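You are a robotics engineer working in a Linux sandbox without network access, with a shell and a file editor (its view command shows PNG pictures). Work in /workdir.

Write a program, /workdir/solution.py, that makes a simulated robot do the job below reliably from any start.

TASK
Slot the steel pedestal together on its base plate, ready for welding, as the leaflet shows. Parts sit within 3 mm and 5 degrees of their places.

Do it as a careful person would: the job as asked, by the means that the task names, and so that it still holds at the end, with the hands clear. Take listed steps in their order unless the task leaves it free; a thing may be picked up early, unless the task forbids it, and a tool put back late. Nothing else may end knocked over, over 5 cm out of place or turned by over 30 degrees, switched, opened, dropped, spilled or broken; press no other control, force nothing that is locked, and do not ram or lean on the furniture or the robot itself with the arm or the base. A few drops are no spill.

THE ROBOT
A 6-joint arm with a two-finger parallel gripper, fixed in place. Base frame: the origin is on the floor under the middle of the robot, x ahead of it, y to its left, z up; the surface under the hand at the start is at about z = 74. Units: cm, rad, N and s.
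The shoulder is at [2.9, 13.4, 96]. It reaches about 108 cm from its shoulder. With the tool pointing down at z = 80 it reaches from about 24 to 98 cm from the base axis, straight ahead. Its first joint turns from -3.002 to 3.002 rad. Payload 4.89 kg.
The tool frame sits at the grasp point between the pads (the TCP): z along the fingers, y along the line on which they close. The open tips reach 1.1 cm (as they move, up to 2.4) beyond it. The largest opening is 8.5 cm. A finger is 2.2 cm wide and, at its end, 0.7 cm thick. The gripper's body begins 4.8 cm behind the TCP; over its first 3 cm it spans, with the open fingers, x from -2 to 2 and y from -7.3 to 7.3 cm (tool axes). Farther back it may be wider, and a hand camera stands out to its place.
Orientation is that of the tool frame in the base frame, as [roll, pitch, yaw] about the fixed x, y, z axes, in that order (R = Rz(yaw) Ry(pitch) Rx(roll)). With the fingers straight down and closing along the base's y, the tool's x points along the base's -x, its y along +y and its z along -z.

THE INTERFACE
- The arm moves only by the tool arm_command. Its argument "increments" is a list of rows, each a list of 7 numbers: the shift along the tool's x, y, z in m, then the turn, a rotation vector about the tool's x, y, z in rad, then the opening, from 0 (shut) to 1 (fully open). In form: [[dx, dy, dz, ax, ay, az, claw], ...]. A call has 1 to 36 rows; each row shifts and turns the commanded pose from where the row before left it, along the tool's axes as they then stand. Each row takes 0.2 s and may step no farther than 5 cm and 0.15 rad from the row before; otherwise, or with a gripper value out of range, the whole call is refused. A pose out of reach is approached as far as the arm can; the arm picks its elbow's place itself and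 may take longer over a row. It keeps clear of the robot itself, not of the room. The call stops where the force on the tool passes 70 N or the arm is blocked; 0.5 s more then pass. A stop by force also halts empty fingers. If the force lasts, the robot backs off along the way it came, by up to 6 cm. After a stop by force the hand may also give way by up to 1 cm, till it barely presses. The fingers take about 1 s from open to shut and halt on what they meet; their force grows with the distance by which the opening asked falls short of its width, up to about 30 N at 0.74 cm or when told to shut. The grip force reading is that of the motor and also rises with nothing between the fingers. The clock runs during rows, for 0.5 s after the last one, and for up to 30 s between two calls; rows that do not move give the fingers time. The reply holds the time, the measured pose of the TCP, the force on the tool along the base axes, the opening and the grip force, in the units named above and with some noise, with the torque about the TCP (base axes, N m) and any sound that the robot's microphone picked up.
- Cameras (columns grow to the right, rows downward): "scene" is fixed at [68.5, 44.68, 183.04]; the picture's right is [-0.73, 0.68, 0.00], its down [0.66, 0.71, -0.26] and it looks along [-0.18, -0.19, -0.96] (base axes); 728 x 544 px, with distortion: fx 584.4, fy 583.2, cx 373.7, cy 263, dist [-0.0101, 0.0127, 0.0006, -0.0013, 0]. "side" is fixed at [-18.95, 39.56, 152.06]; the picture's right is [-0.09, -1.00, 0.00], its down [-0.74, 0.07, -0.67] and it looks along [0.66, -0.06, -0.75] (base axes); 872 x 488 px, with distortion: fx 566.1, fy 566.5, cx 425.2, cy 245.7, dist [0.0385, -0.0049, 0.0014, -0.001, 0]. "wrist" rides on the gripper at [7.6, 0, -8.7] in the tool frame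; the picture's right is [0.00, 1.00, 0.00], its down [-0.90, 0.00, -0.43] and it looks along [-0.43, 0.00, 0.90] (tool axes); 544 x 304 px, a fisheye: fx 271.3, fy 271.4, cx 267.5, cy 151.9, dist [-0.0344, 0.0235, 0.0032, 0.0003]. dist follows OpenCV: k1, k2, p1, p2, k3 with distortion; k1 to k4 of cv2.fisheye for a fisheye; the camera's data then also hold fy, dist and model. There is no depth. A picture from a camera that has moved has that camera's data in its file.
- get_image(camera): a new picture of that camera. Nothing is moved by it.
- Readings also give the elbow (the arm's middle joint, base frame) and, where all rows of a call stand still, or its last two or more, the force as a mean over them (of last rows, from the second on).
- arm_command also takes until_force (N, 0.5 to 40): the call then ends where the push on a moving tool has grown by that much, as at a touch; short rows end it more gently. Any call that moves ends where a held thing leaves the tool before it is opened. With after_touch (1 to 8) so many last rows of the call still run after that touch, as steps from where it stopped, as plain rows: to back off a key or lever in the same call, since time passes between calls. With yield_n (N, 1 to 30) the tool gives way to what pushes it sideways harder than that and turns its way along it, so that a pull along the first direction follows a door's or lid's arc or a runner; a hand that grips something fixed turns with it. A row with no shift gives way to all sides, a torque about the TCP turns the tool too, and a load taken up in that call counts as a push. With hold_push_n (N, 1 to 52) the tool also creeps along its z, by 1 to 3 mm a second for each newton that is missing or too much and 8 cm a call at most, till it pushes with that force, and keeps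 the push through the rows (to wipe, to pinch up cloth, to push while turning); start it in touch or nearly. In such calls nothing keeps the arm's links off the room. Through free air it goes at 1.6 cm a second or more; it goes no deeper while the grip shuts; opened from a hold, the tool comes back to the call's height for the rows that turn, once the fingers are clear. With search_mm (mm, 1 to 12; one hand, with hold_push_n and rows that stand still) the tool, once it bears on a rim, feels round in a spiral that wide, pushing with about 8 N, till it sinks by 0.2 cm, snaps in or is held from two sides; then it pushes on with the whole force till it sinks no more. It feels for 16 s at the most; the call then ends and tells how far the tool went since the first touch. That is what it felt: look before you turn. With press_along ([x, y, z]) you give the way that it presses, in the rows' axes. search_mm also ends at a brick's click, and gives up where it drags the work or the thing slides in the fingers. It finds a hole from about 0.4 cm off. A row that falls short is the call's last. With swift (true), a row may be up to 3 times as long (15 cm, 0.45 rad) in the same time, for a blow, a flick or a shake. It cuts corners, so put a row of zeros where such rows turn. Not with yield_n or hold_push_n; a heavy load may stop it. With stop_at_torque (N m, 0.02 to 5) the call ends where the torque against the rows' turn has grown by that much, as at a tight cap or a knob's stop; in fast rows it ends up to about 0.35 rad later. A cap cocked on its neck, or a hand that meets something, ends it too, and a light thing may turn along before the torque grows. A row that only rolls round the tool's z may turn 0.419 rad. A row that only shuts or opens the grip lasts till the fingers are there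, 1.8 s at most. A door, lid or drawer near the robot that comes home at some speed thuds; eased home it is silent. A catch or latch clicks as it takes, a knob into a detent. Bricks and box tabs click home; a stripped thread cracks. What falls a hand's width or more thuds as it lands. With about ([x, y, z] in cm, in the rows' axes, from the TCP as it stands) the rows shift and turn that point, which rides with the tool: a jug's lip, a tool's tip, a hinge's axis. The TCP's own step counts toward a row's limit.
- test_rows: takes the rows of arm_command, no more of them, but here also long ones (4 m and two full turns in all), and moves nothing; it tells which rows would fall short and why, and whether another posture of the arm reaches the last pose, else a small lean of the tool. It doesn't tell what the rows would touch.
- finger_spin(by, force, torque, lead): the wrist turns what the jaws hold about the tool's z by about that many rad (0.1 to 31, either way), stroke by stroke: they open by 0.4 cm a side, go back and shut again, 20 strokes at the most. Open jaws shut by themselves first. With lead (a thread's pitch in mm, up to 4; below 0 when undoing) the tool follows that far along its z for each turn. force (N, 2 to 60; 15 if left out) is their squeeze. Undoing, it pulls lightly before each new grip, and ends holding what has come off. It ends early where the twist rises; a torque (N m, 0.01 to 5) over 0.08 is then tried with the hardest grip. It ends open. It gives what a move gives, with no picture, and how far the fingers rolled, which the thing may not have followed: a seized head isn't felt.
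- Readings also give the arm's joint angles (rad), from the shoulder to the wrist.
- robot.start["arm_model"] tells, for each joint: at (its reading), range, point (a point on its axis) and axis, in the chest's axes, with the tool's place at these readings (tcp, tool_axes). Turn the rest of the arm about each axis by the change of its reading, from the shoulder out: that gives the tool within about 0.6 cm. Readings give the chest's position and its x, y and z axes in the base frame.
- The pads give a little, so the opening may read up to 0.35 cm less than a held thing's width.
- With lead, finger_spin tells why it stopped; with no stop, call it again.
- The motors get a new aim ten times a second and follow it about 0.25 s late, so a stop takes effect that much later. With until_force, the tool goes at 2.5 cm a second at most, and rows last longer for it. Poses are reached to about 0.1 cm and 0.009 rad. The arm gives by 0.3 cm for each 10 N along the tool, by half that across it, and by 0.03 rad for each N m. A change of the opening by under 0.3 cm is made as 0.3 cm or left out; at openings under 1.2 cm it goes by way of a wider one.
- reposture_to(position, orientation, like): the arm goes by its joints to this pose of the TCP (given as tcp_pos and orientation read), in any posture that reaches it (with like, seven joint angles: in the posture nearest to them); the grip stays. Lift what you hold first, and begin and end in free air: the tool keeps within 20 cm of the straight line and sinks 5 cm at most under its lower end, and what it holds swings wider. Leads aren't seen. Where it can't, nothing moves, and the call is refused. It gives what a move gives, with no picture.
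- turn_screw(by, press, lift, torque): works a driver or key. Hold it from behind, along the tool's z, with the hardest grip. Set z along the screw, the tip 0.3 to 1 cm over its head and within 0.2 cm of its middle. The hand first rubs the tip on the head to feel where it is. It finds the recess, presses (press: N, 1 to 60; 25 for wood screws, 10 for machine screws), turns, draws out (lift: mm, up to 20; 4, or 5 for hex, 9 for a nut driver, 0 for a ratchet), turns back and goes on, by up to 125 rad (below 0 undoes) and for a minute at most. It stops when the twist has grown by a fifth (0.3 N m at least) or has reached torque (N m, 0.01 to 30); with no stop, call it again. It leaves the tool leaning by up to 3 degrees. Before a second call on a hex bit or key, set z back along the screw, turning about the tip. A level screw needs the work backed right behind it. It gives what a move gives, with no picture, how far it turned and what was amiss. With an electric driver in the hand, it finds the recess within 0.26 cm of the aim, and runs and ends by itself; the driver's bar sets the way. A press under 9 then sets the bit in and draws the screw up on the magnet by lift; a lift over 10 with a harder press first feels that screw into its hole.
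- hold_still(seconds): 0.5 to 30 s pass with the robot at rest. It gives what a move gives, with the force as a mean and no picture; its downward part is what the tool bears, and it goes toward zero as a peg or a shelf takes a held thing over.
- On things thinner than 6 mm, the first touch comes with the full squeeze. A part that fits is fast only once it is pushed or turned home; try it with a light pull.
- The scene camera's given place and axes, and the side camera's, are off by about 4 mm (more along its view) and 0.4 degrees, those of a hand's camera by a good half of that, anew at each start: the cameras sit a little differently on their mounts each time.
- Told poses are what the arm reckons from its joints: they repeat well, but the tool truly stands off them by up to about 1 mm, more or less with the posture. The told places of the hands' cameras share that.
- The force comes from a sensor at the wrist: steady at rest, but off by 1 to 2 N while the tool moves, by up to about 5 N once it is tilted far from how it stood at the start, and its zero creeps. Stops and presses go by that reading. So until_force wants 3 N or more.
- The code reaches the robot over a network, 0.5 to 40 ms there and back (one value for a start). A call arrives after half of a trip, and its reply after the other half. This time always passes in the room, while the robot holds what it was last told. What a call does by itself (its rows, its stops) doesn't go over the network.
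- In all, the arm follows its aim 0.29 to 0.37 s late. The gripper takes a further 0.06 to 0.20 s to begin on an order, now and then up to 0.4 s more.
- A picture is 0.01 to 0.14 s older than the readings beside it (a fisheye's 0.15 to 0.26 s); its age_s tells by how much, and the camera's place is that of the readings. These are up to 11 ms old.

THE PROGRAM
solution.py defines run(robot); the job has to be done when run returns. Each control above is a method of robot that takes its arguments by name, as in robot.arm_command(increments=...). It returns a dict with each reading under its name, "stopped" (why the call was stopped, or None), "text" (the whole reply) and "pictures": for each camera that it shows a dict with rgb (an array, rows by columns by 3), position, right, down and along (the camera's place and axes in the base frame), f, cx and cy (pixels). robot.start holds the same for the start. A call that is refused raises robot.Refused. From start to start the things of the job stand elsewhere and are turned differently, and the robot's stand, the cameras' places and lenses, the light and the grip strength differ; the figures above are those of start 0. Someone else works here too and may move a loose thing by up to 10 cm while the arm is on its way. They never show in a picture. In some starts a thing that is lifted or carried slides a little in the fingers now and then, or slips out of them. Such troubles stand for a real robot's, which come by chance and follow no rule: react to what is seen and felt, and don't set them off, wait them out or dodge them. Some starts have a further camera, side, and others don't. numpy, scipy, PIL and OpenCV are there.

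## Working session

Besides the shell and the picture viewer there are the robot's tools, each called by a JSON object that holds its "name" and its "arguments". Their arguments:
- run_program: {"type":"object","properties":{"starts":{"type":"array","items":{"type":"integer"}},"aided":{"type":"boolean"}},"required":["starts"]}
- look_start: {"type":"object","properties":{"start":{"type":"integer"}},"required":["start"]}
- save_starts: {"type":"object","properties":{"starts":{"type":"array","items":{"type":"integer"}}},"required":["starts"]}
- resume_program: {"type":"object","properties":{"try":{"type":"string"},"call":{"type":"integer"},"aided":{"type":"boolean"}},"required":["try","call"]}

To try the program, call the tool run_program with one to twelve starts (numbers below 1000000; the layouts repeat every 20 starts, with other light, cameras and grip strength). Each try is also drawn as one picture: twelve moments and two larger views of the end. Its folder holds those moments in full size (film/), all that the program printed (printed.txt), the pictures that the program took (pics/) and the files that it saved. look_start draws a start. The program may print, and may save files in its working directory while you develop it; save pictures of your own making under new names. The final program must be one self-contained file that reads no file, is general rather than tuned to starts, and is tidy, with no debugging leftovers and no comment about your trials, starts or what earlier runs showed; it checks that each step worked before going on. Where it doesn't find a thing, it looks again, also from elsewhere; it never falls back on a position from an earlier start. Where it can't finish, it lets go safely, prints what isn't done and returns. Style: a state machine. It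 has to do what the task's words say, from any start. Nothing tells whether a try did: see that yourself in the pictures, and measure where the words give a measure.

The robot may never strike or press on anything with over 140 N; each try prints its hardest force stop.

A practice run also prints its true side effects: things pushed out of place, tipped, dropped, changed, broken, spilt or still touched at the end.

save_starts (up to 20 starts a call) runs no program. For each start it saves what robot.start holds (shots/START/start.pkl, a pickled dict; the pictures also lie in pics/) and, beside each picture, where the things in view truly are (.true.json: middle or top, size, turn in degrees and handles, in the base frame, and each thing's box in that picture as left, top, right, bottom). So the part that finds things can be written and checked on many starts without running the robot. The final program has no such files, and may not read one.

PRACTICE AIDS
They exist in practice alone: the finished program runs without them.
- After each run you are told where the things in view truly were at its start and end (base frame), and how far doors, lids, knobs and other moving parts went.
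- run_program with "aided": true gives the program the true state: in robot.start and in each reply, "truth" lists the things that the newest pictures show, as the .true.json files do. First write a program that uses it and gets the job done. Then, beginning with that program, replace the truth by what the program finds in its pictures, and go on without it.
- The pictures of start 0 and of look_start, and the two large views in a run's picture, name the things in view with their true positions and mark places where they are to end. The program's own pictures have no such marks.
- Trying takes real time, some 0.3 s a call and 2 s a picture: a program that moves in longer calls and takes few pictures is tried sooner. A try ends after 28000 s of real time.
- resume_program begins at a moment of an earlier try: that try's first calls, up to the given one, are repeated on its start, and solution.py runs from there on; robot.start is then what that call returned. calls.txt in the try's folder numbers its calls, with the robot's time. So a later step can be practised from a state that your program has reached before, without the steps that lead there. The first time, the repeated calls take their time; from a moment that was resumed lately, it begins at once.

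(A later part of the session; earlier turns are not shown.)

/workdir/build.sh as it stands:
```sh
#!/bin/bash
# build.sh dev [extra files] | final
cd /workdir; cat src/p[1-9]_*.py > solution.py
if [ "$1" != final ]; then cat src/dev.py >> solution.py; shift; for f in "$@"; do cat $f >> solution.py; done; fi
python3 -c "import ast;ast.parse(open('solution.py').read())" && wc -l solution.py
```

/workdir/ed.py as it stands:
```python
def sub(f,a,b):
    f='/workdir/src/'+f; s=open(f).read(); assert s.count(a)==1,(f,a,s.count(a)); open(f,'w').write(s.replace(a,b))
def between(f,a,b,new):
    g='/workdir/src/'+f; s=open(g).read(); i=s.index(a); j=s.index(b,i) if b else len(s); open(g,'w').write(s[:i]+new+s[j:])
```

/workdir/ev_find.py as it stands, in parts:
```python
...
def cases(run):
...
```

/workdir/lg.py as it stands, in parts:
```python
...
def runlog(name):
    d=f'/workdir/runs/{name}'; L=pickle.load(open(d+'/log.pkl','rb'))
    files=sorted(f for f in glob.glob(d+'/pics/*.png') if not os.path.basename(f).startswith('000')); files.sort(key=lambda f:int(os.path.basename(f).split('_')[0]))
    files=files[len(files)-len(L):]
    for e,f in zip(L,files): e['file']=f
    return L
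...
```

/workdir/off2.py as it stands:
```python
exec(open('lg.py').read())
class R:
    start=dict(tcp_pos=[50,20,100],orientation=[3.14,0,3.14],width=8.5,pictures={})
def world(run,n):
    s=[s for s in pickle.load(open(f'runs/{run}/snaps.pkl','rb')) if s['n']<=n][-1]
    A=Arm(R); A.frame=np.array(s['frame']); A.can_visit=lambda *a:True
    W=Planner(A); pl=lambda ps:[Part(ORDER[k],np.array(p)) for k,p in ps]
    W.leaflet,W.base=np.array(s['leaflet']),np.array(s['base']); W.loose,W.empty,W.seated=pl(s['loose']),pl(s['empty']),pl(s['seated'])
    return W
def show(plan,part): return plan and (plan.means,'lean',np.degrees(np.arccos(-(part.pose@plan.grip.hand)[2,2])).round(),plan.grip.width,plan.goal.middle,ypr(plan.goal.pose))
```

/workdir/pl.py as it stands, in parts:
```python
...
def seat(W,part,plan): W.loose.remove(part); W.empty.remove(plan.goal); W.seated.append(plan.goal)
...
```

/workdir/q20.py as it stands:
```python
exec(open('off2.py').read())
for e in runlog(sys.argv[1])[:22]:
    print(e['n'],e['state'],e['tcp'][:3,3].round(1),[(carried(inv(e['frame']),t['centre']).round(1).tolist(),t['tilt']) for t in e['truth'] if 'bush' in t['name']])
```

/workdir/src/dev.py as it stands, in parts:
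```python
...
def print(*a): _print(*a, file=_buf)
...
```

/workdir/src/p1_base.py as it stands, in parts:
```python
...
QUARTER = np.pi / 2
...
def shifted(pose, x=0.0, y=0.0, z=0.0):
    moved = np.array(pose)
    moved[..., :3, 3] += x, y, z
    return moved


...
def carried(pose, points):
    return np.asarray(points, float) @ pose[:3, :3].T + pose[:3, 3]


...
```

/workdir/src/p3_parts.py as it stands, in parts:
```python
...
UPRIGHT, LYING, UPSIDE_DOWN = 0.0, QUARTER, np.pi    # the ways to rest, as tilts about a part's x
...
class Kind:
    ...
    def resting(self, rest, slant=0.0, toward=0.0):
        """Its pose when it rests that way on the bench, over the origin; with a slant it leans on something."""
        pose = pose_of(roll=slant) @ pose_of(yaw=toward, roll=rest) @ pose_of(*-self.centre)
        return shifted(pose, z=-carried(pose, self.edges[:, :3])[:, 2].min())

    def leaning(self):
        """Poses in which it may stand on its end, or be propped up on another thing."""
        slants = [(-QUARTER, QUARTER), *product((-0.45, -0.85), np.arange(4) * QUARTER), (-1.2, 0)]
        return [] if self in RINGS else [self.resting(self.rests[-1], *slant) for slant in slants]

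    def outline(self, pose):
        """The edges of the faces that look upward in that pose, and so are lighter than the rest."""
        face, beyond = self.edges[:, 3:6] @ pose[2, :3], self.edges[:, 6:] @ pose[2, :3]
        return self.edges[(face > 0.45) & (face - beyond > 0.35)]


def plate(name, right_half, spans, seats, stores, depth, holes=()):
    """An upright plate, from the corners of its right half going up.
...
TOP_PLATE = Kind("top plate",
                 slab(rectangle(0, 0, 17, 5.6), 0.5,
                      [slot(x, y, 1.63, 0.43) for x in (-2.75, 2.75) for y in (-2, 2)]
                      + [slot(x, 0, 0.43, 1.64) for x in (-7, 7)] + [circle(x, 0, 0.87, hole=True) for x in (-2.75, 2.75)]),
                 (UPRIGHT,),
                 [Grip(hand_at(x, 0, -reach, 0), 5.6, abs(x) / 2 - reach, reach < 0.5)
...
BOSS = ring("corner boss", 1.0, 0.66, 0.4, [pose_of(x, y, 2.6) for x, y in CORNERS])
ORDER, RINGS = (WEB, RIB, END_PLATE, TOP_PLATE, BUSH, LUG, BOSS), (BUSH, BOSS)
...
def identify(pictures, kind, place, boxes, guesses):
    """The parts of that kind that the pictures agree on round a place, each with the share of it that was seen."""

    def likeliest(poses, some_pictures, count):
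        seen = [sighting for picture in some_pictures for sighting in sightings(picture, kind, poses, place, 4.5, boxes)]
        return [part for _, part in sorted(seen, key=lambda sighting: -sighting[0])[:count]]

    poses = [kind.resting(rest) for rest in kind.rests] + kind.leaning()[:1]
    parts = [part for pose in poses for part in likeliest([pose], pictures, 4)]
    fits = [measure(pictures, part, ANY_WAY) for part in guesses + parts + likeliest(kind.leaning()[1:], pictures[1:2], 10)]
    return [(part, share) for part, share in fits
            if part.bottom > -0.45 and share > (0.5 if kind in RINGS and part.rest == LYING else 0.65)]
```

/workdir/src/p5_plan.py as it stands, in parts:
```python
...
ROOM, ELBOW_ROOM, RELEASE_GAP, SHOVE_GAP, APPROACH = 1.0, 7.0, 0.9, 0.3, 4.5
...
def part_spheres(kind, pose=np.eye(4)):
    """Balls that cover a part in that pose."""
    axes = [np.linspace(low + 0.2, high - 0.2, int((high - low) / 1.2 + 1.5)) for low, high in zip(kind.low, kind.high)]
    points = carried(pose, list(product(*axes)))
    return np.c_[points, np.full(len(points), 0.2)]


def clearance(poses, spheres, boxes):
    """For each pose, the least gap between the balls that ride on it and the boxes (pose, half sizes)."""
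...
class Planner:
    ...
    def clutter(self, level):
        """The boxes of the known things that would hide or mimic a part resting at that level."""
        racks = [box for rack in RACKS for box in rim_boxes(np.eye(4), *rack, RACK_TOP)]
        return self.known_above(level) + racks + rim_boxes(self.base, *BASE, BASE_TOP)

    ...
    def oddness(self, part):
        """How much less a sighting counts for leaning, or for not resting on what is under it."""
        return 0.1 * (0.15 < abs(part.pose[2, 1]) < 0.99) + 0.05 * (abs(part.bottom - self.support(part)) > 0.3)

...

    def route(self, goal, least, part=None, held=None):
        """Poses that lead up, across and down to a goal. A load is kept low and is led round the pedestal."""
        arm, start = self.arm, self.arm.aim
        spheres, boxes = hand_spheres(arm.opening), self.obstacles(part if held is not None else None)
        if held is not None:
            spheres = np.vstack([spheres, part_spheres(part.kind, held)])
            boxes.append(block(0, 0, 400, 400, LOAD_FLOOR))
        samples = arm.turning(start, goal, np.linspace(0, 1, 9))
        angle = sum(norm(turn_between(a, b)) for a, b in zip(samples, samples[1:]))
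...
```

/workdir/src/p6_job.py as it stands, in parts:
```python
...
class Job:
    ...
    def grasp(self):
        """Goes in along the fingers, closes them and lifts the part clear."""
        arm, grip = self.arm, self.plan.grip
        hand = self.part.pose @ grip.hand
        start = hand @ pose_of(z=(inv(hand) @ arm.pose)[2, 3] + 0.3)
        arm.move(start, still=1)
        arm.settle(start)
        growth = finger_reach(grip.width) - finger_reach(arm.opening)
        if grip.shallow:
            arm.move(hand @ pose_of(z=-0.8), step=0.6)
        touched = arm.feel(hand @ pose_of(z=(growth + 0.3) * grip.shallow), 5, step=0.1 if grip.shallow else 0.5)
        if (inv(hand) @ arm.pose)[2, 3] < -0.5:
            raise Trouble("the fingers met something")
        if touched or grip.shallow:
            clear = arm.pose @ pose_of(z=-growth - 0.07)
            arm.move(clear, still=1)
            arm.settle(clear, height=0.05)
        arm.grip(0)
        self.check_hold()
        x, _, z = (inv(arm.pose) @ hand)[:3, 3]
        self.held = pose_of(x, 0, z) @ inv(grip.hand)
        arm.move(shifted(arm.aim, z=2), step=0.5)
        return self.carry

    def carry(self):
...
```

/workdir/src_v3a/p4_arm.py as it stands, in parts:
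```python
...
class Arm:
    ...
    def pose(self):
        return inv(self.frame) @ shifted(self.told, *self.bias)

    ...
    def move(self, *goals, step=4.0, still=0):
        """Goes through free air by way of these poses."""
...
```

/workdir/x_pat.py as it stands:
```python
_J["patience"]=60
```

```bash
cd /workdir; python3 q20.py 023_start36 | sed -n 1,7p;  grep -v "fit_edges\|sightings" runs/023_start36/full.txt | cut -c1-250 | head -22; echo; python3 - <<'EOF'
exec(open('/workdir/off2.py').read())
last=None
for e in runlog('022_start36'):
    b=[(carried(inv(e['frame']),t['centre']).round(0).tolist(),t['tilt']) for t in e['truth'] if 'bush' in t['name']]
    if b!=last and 400<e['n']<520: print(e['n'],e['state'],b)
    last=b
EOF
```

```text
441 approach [-24.1 -11.4   8.7] [([-2.7, 0.2, 6.8], 0), ([2.8, 0.2, 6.8], 0)]
456 examine [-4.4 -5.9 14. ] [([-2.7, 0.2, 6.8], 0), ([2.8, 0.2, 6.8], 0)]
458 examine [-2.6 -6.7 13.9] [([-2.7, 0.2, 6.8], 0), ([2.8, 0.2, 6.8], 0)]
460 examine [-0.7 -5.9 13.9] [([-2.7, 0.2, 6.8], 0), ([2.8, 0.2, 6.8], 0)]
463 approach [-2.6 -5.1  8.7] [([-2.7, 0.2, 6.8], 0), ([2.8, 0.2, 6.8], 0)]
472 carry [-7.  -0.6 12.8] [([-2.9, 0.3, 7.5], 15), ([-0.9, 20.2, 1.4], 46)]
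480 inspect [-7.  -0.7 17.4] [([-2.7, 0.2, 6.8], 0), ([-0.9, 20.2, 1.4], 46)]
     plan ('lifting lug [-24.0, -11.5, 2.8] ypr [0.0, 0.0, 0.0]', ('', 'pick', '[-24.0, -11.5, 4.1] lean 0 twist -65', 'w', 0.4, 'tips', [0.0, 0.0, -2.99], 'to', 'lifting lug [-7.0, 0.0, 7.9] ypr [-90.0, 0.0, 0.0]', '[-7.0, -0.0, 9.2] lean 0 twist 6'
== approach lifting lug call 439 t=783.9 w=3.37
   [441] pic wrist tcp [-24.08, -11.4, 8.66] TRUE-exp [0.07, 0.11, 0.01] at [-23.93, -11.39, 2.81] yaw -45.0 tilt 0
== grasp lifting lug call 441 t=788.4 w=1.87
   [445] t=794.1 5 at [-23.94, -11.55, 4.17] F [-0.3, 0.4, 0.0] M [-0.06, -0.05, 0.01] w 1.87 | None
NOTE injected pocket drop ('lifting lug', 2) -2.6 -4.4
trouble: the held thing left the tool
== recover lifting lug call 452 t=807.6 w=0.0
== examine  call 454 t=810.7 w=1.01 lead 1.00 [-2.5, -4.4, 0.7]
   [456] pic wrist tcp [-4.38, -5.87, 13.99] 
   [458] pic wrist tcp [-2.6, -6.71, 13.91] 
   [460] pic wrist tcp [-0.7, -5.86, 13.95] 
     find ('lifting lug', [-2.5, -4.4, 0.7], 'lifting lug [-2.53, -4.47, 2.9] ypr [89.6, -0.0, 0.0]', 'TRUE-exp [0.03, 0.36, 0.21] at [-2.51, -4.11, 3.11] yaw -136.0 tilt 46')
     plan ('lifting lug [-2.53, -4.47, 2.9] ypr [89.6, -0.0, 0.0]', ('', 'pick', '[-2.5, -5.1, 4.2] lean 0 twist 2', 'w', 0.4, 'tips', [-0.6, 0.0, -2.99], 'to', 'lifting lug [-7.0, -0.0, 7.9] ypr [90.0, 0.0, 0.0]', '[-7.0, -0.6, 9.2] lean 0 twist 6')
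== approach lifting lug call 461 t=818.5 w=8.51
   [463] pic wrist tcp [-2.58, -5.14, 8.7] TRUE-exp [0.03, 0.36, 0.21] at [-2.51, -4.11, 3.11] yaw -136.0 tilt 46
== grasp lifting lug call 463 t=824.1 w=1.93
   [468] t=830.9 5 at [-2.5, -5.08, 4.19] F [-0.1, 0.7, -0.3] M [-0.12, 0.0, 0.01] w 1.93 | None
== carry lifting lug call 470 t=834.2 w=0.4
   [472] pic wrist tcp [-6.99, -0.63, 12.83] TRUE-exp [0.02, 0.37, 0.17] at [-6.96, 0.34, 11.71] yaw -135.0 tilt 46
== insert lifting lug call 472 t=836.5 w=0.4
   [474] t=842.2 5 at [-7.61, 0.0, 9.84] F [-0.1, 0.4, -0.7] M [-0.08, 0.0, -0.02] w 0.4 | r 18: F

412 examine [([25.0, -0.0, 3.0], 0), ([3.0, 0.0, 7.0], 0)]
425 carry [([-3.0, 0.0, 11.0], 0), ([3.0, 0.0, 7.0], 0)]
438 inspect [([-3.0, 0.0, 7.0], 0), ([3.0, 0.0, 7.0], 0)]
```

```bash
cd /workdir; cat > e1.py <<'EOF'
from ed import *
between('p3_parts.py','    def leaning(self):','    def outline(self','''    def leaning(self):
        """Poses in which it may stand on its end, or be propped up on another thing."""
        if self in RINGS:
            return [self.resting(tilt) for tilt in (0.7, 1.1, 2.4)]
        slants = [(-QUARTER, QUARTER), *product((-0.45, -0.85), np.arange(4) * QUARTER), (-1.2, 0)]
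        return [self.resting(self.rests[-1], *slant) for slant in slants]

''')
sub('p6_job.py','''        arm.move(shifted(arm.aim, z=2), step=0.5)
        return self.carry
''','''        arm.move(shifted(arm.aim, *self.world.way_out(self.part)), step=0.5)
        return self.carry
''')
sub('p5_plan.py','''    def route(self''','''    def way_out(self, part):
        """The first shift of a part that is picked up: upward, and out from under the seated top plate."""
        spheres, roofs = part_spheres(part.kind), [seat.box for seat in self.seated if seat.kind is TOP_PLATE]

        def room(shift):
            return clearance(np.array([shifted(part.pose, *shift[:2], z) for z in range(2, 7)]), spheres, roofs).min()

        shifts = [(0, 0, 2), (0, -1.5, 1), (0, 1.5, 1), (-1.5, 0, 1), (1.5, 0, 1)]
        return max(shifts, key=lambda shift: min(room(shift), ROOM))

    def route(self''')
sub('p3_parts.py','''share > (0.5 if kind in RINGS and part.rest == LYING else 0.65)]''','''share > (0.5 if kind in RINGS and abs(part.pose[2, 2]) < 0.9 else 0.65)]''')
EOF
python3 e1.py; python3 q19.py 023_start36:539 023_start36:600 018_start5:1102 018_start5:1208
```

```text
023_start36 539 corner boss [-2.4  4.4  0.7] true [-1.657  3.809  2.308] 200.0 41
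    0.56 0.1 [-1.69  3.84  2.23] [34.  4. 50.] 0.93
023_start36 600 corner boss [-1.8  3.8  0.7] true [-1.657  3.809  2.308] 200.0 41
[[(0.24, [-1.2, 4.4, 2.0]), (0.15, [-2.4, 4.7, 2.0])], [(0.2, [-1.5, 4.6, 2.0])], [(0.18, [-2.1, 3.6, 2.0])]] 0.22916666666666666
018_start5 1102 corner boss [10.3 -5.2  0.1] true [10.168 -5.395  1.668] 102.0 14
    0.85 0.05 [10.13 -5.53  1.49] [-1. -0.  5.] 0.19
    0.56 0.15000000000000002 [10.58 -5.    1.84] [-39.   4.  39.] 0.46
    0.55 0.15000000000000002 [ 9.55 -5.14  1.75] [51. -1. 36.] 0.35
    0.55 0.15000000000000002 [10.57 -5.04  1.89] [-40.   5.  38.] 0.51
018_start5 1208 corner boss [10.3 -5.2  0.1] true [10.38  -5.607  1.768] 106.0 32
    0.72 0.05 [10.58 -6.06  1.49] [0. 2. 4.] 0.19
    0.53 0.15000000000000002 [10.57 -5.37  1.95] [-7. 10. 40.] 0.57
```

View /workdir/v/a.png

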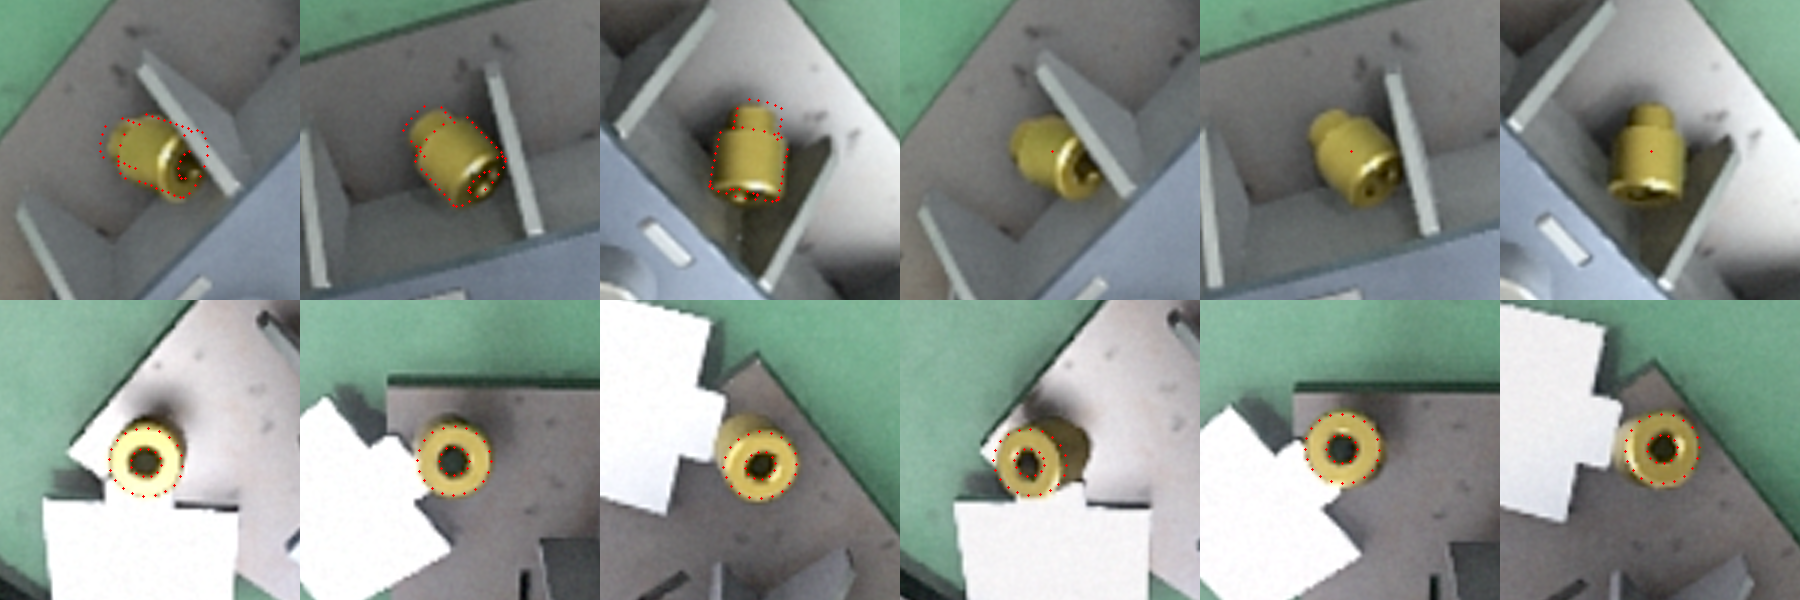

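```bash
cd /workdir; cat > q21.py <<'EOF'
exec(open('ev_find.py').read().split("if __name__")[0])
B0=bright_metal
def go(c):
    global bright_metal
    run,n0,ns,name,place,_=c; E=[e for e in runlog(run) if e['n'] in ns]
    if len(E)<3 or not E[1]['truth']: return
    T=[(carried(inv(E[0]['frame']),t['centre']),t) for t in E[1]['truth'] if name in t['name']]
    if not T: return
    q,t=min(T,key=lambda c:norm(c[0]-place))
    if norm((q-place)[:2])>4 or not 25<t['tilt']<155: return
    P=[pic(e) for e in E]; W=world(run,n0); place=np.array(place,float); out=[run,n0,q.round(1),t['tilt']]
    for k in (None,0.6,0.85):
        bright_metal=B0 if k is None else lambda rgb:np.maximum(1.5*(rgb[...,0]-k*rgb[...,2]),0)
        fits=[f for f in identify(P,BOSS,place,W.clutter(place[2]),[]) if abs(f[0].pose[2,2])<.9]
        f=max(fits,key=lambda f:f[1]-W.oddness(f[0]),default=None)
        out.append('| '+(f"{f[1]:.2f} e{norm(f[0].middle-q):.2f} t{np.degrees(np.arccos(f[0].pose[2,2])):.0f}" if f else 'None'))
    return out
C=[c for a in ('01[5-9]','02') for r in sorted(glob.glob(f'runs/{a}*')) for c in cases(os.path.basename(r)) if c[3]=='corner boss']
for r in Pool(2).imap(go,C):
    if r: print(*r)
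EOF
timeout 570 python3 q21.py
```

```text
018_start10 850 [20.6 16.8  1. ] 90 | 0.78 e0.25 t87 | 0.81 e0.20 t89 | 0.84 e0.19 t90
018_start5 1208 [10.4 -5.6  1.8] 32 | 0.53 e0.35 t41 | 0.59 e0.36 t43 | 0.60 e0.19 t34
018_start5 1331 [23.3  1.7  2.4] 90 | 0.81 e0.26 t92 | 0.83 e0.30 t92 | 0.86 e0.29 t92
020_start41 411 [24.6  4.4  2.4] 90 | 0.90 e0.17 t89 | 0.91 e0.16 t89 | 0.88 e0.14 t89
022_start36 891 [7.  6.7 2. ] 91 | 0.71 e0.14 t89 | 0.79 e0.11 t90 | 0.86 e0.09 t90
022_start36 964 [3.5 3.6 2. ] 90 | 0.63 e0.08 t94 | 0.69 e0.08 t93 | 0.64 e0.07 t92
022_start36 1007 [-7.5 -4.7  2. ] 90 | 0.77 e0.17 t88 | 0.78 e0.23 t87 | 0.78 e0.23 t88
022_start36 1020 [-8.6 -5.2  2. ] 90 | 0.67 e0.12 t88 | 0.71 e0.13 t87 | 0.72 e0.13 t88
023_start36 539 [-1.7  3.8  2.3] 41 | 0.56 e0.09 t50 | 0.56 e0.04 t49 | 0.58 e0.04 t49
023_start36 600 [-1.7  3.8  2.3] 41 | None | None | None
```

```bash
cd /workdir; ./build.sh dev x_pat.py; cp -r src src_v3b; python3 t6.py 2>&1 | cut -c1-170 | tail -22
```

```text
1695 solution.py
0 long web grasp tips[ 0.   0.  -3.2] w0.4 pick [-28.    2.    5.6] h180 lean0 tw-78 -> [0.  2.  3.3] [0.  2.  5.2] h180 lean0 tw-106 | n15 z19 leaf17.8 ext53.0 | n12 z10
0 long web grasp tips[ 0.   0.  -3.2] w0.4 pick [-28.    7.    5.6] h180 lean0 tw-79 -> [ 0.  -2.   3.3] [ 0.  -2.   5.2] h180 lean0 tw-107 | n14 z16 leaf12.9 ext57.5 | n
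0 cross rib grasp tips[ 0.   0.  -3.2] w0.4 pick [24.5 -3.   4.6] h-0 lean0 tw49 -> [ 5.5 -0.   3.5] [ 5.5 -0.   5.2] h90 lean0 tw-22 | n29 z16 leaf21.5 ext49.0 | n16 z13
0 cross rib grasp tips[ 0.   0.  -3.2] w0.4 pick [24.5  2.   4.6] h-0 lean0 tw52 -> [ 0.  -0.   3.5] [-0.  -0.   5.2] h90 lean0 tw-17 | n17 z16 leaf20.9 ext53.4 | n17 z13
0 cross rib grasp tips[ 0.   0.  -3.2] w0.4 pick [24.5  7.   4.6] h-0 lean0 tw55 -> [-5.5 -0.   3.5] [-5.5 -0.   5.2] h90 lean0 tw-11 | n17 z16 leaf16.7 ext57.8 | n22 z13
0 end plate grasp tips[ 0.   0.  -3.2] w0.4 pick [-23.   -5.    5.6] h180 lean0 tw-81 -> [-7.8  0.   3. ] [-7.8 -0.   5.2] h90 lean0 tw-8 | n16 z16 leaf18.9 ext45.8 | n16
0 end plate grasp tips[ 0.   0.  -3.2] w0.4 pick [-33.   -5.    5.6] h180 lean0 tw-71 -> [7.8 0.  3. ] [ 7.8 -0.   5.2] h90 lean0 tw-25 | n16 z16 leaf18.3 ext49.4 | n21 z
0 top plate grasp tips[ 1.7   0.   -1.05] w5.6 pick [ 31.2 -11.    3.8] h-0 lean0 tw38 -> [0.  0.  6.2] [1.7 0.  7.4] h-0 lean0 tw72 | n17 z16 leaf21.8 ext46.5 | n17 z11 
0 wide bush grasp tips[ 0.    0.   -1.35] w2.5 pick [  2.8 -10.4   3.5] h70 lean0 tw-4 -> [2.8 0.  6.8] [2.8 0.  9.1] h70 lean0 tw0 | n14 z16 leaf19.4 ext45.8 | n7 z13 le
0 wide bush grasp tips[ 0.    0.   -1.35] w2.5 pick [49.7  8.1  3.5] h40 lean0 tw0 -> [-2.8  0.   6.8] [-2.8 -0.   9.1] h80 lean0 tw-4 | n20 z16 leaf18.4 ext71.8 | n25 z1
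0 lifting lug grasp tips[ 0.    0.   -2.99] w0.4 pick [-24.  -11.5   4.1] h180 lean0 tw-79 -> [-7.   0.   7.9] [-7.  -0.   9.2] h90 lean0 tw-9 | n18 z17 leaf20.4 ext45.5 
0 lifting lug grasp tips[ 0.    0.   -2.99] w0.4 pick [-32.  -11.5   4.1] h180 lean0 tw-70 -> [7.  0.  7.9] [ 7.  -0.   9.2] h90 lean0 tw-24 | n16 z17 leaf19.7 ext45.8 | 
0 corner boss grasp tips[ 0.    0.   -1.35] w2.0 pick [39.7 -3.5  4. ] h40 lean0 tw-2 -> [10.3  5.2  1.4] [10.3  5.2  3.6] h70 lean0 tw-5 | n15 z17 leaf23.2 ext56.8 | n12
0 corner boss grasp tips[ 0.    0.   -1.35] w2.0 pick [46.5  3.5  3.5] h40 lean0 tw-1 -> [-10.3  -5.2   1.4] [-10.3  -5.2   3.6] h80 lean0 tw4 | n18 z16 leaf16.7 ext66.3 
0 corner boss grasp tips[ 0.    0.   -1.35] w2.0 pick [32.8 23.9  3.5] h60 lean0 tw-3 -> [-10.3   5.2   1.4] [-10.3   5.2   3.6] h90 lean0 tw-5 | n23 z16 leaf4.5 ext76.2 
0 corner boss grasp tips[ 0.    0.   -1.35] w2.0 pick [ 25.8 -18.7   3.5] h40 lean0 tw-6 -> [10.3 -5.2  1.4] [10.3 -5.2  3.6] h90 lean0 tw-30 | n20 z16 leaf12.5 ext51.2 |
1 corner boss grasp tips[-0.08  0.21 -1.13] w2.0 pick [14.6 20.1  3.7] h110 lean11 tw-41 -> [-10.3  -5.2   1.4] [-10.3  -5.4   3.8] h100 lean11 tw-12 | n14 z16 leaf2.7 ex
4 corner boss grasp tips[ 0.11  0.2  -1.13] w2.0 pick [36.5 22.   3.7] h60 lean11 tw2 -> [10.3 -5.2  1.4] [10.3 -5.4  3.8] h80 lean11 tw-8 | n16 z16 leaf8.0 ext75.9 | n14
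9 wide bush grasp tips[ 0.18  0.32 -0.88] w2.5 pick [26.2 22.3  3.8] h60 lean23 tw4 -> [-2.8  0.   6.8] [-2.8 -0.5  9.4] h80 lean23 tw-1 | n14 z15 leaf1.5 ext75.2 | n29 z
18 corner boss grasp tips[ 0.06  0.36 -0.88] w2.0 pick [37.7 17.3  3.8] h80 lean23 tw-24 -> [10.3 -5.2  1.4] [10.2 -5.8  3.9] h80 lean23 tw-15 | n16 z15 leaf4.2 ext74.9 |
19 wide bush grasp tips[-0.27 -0.16 -1.  ] w2.5 pick [27.6 21.3  3.8] h30 lean17 tw28 -> [2.8 0.  6.8] [3.  0.3 9.4] h50 lean17 tw21 | n17 z16 leaf2.3 ext78.0 | n20 z13 l
```

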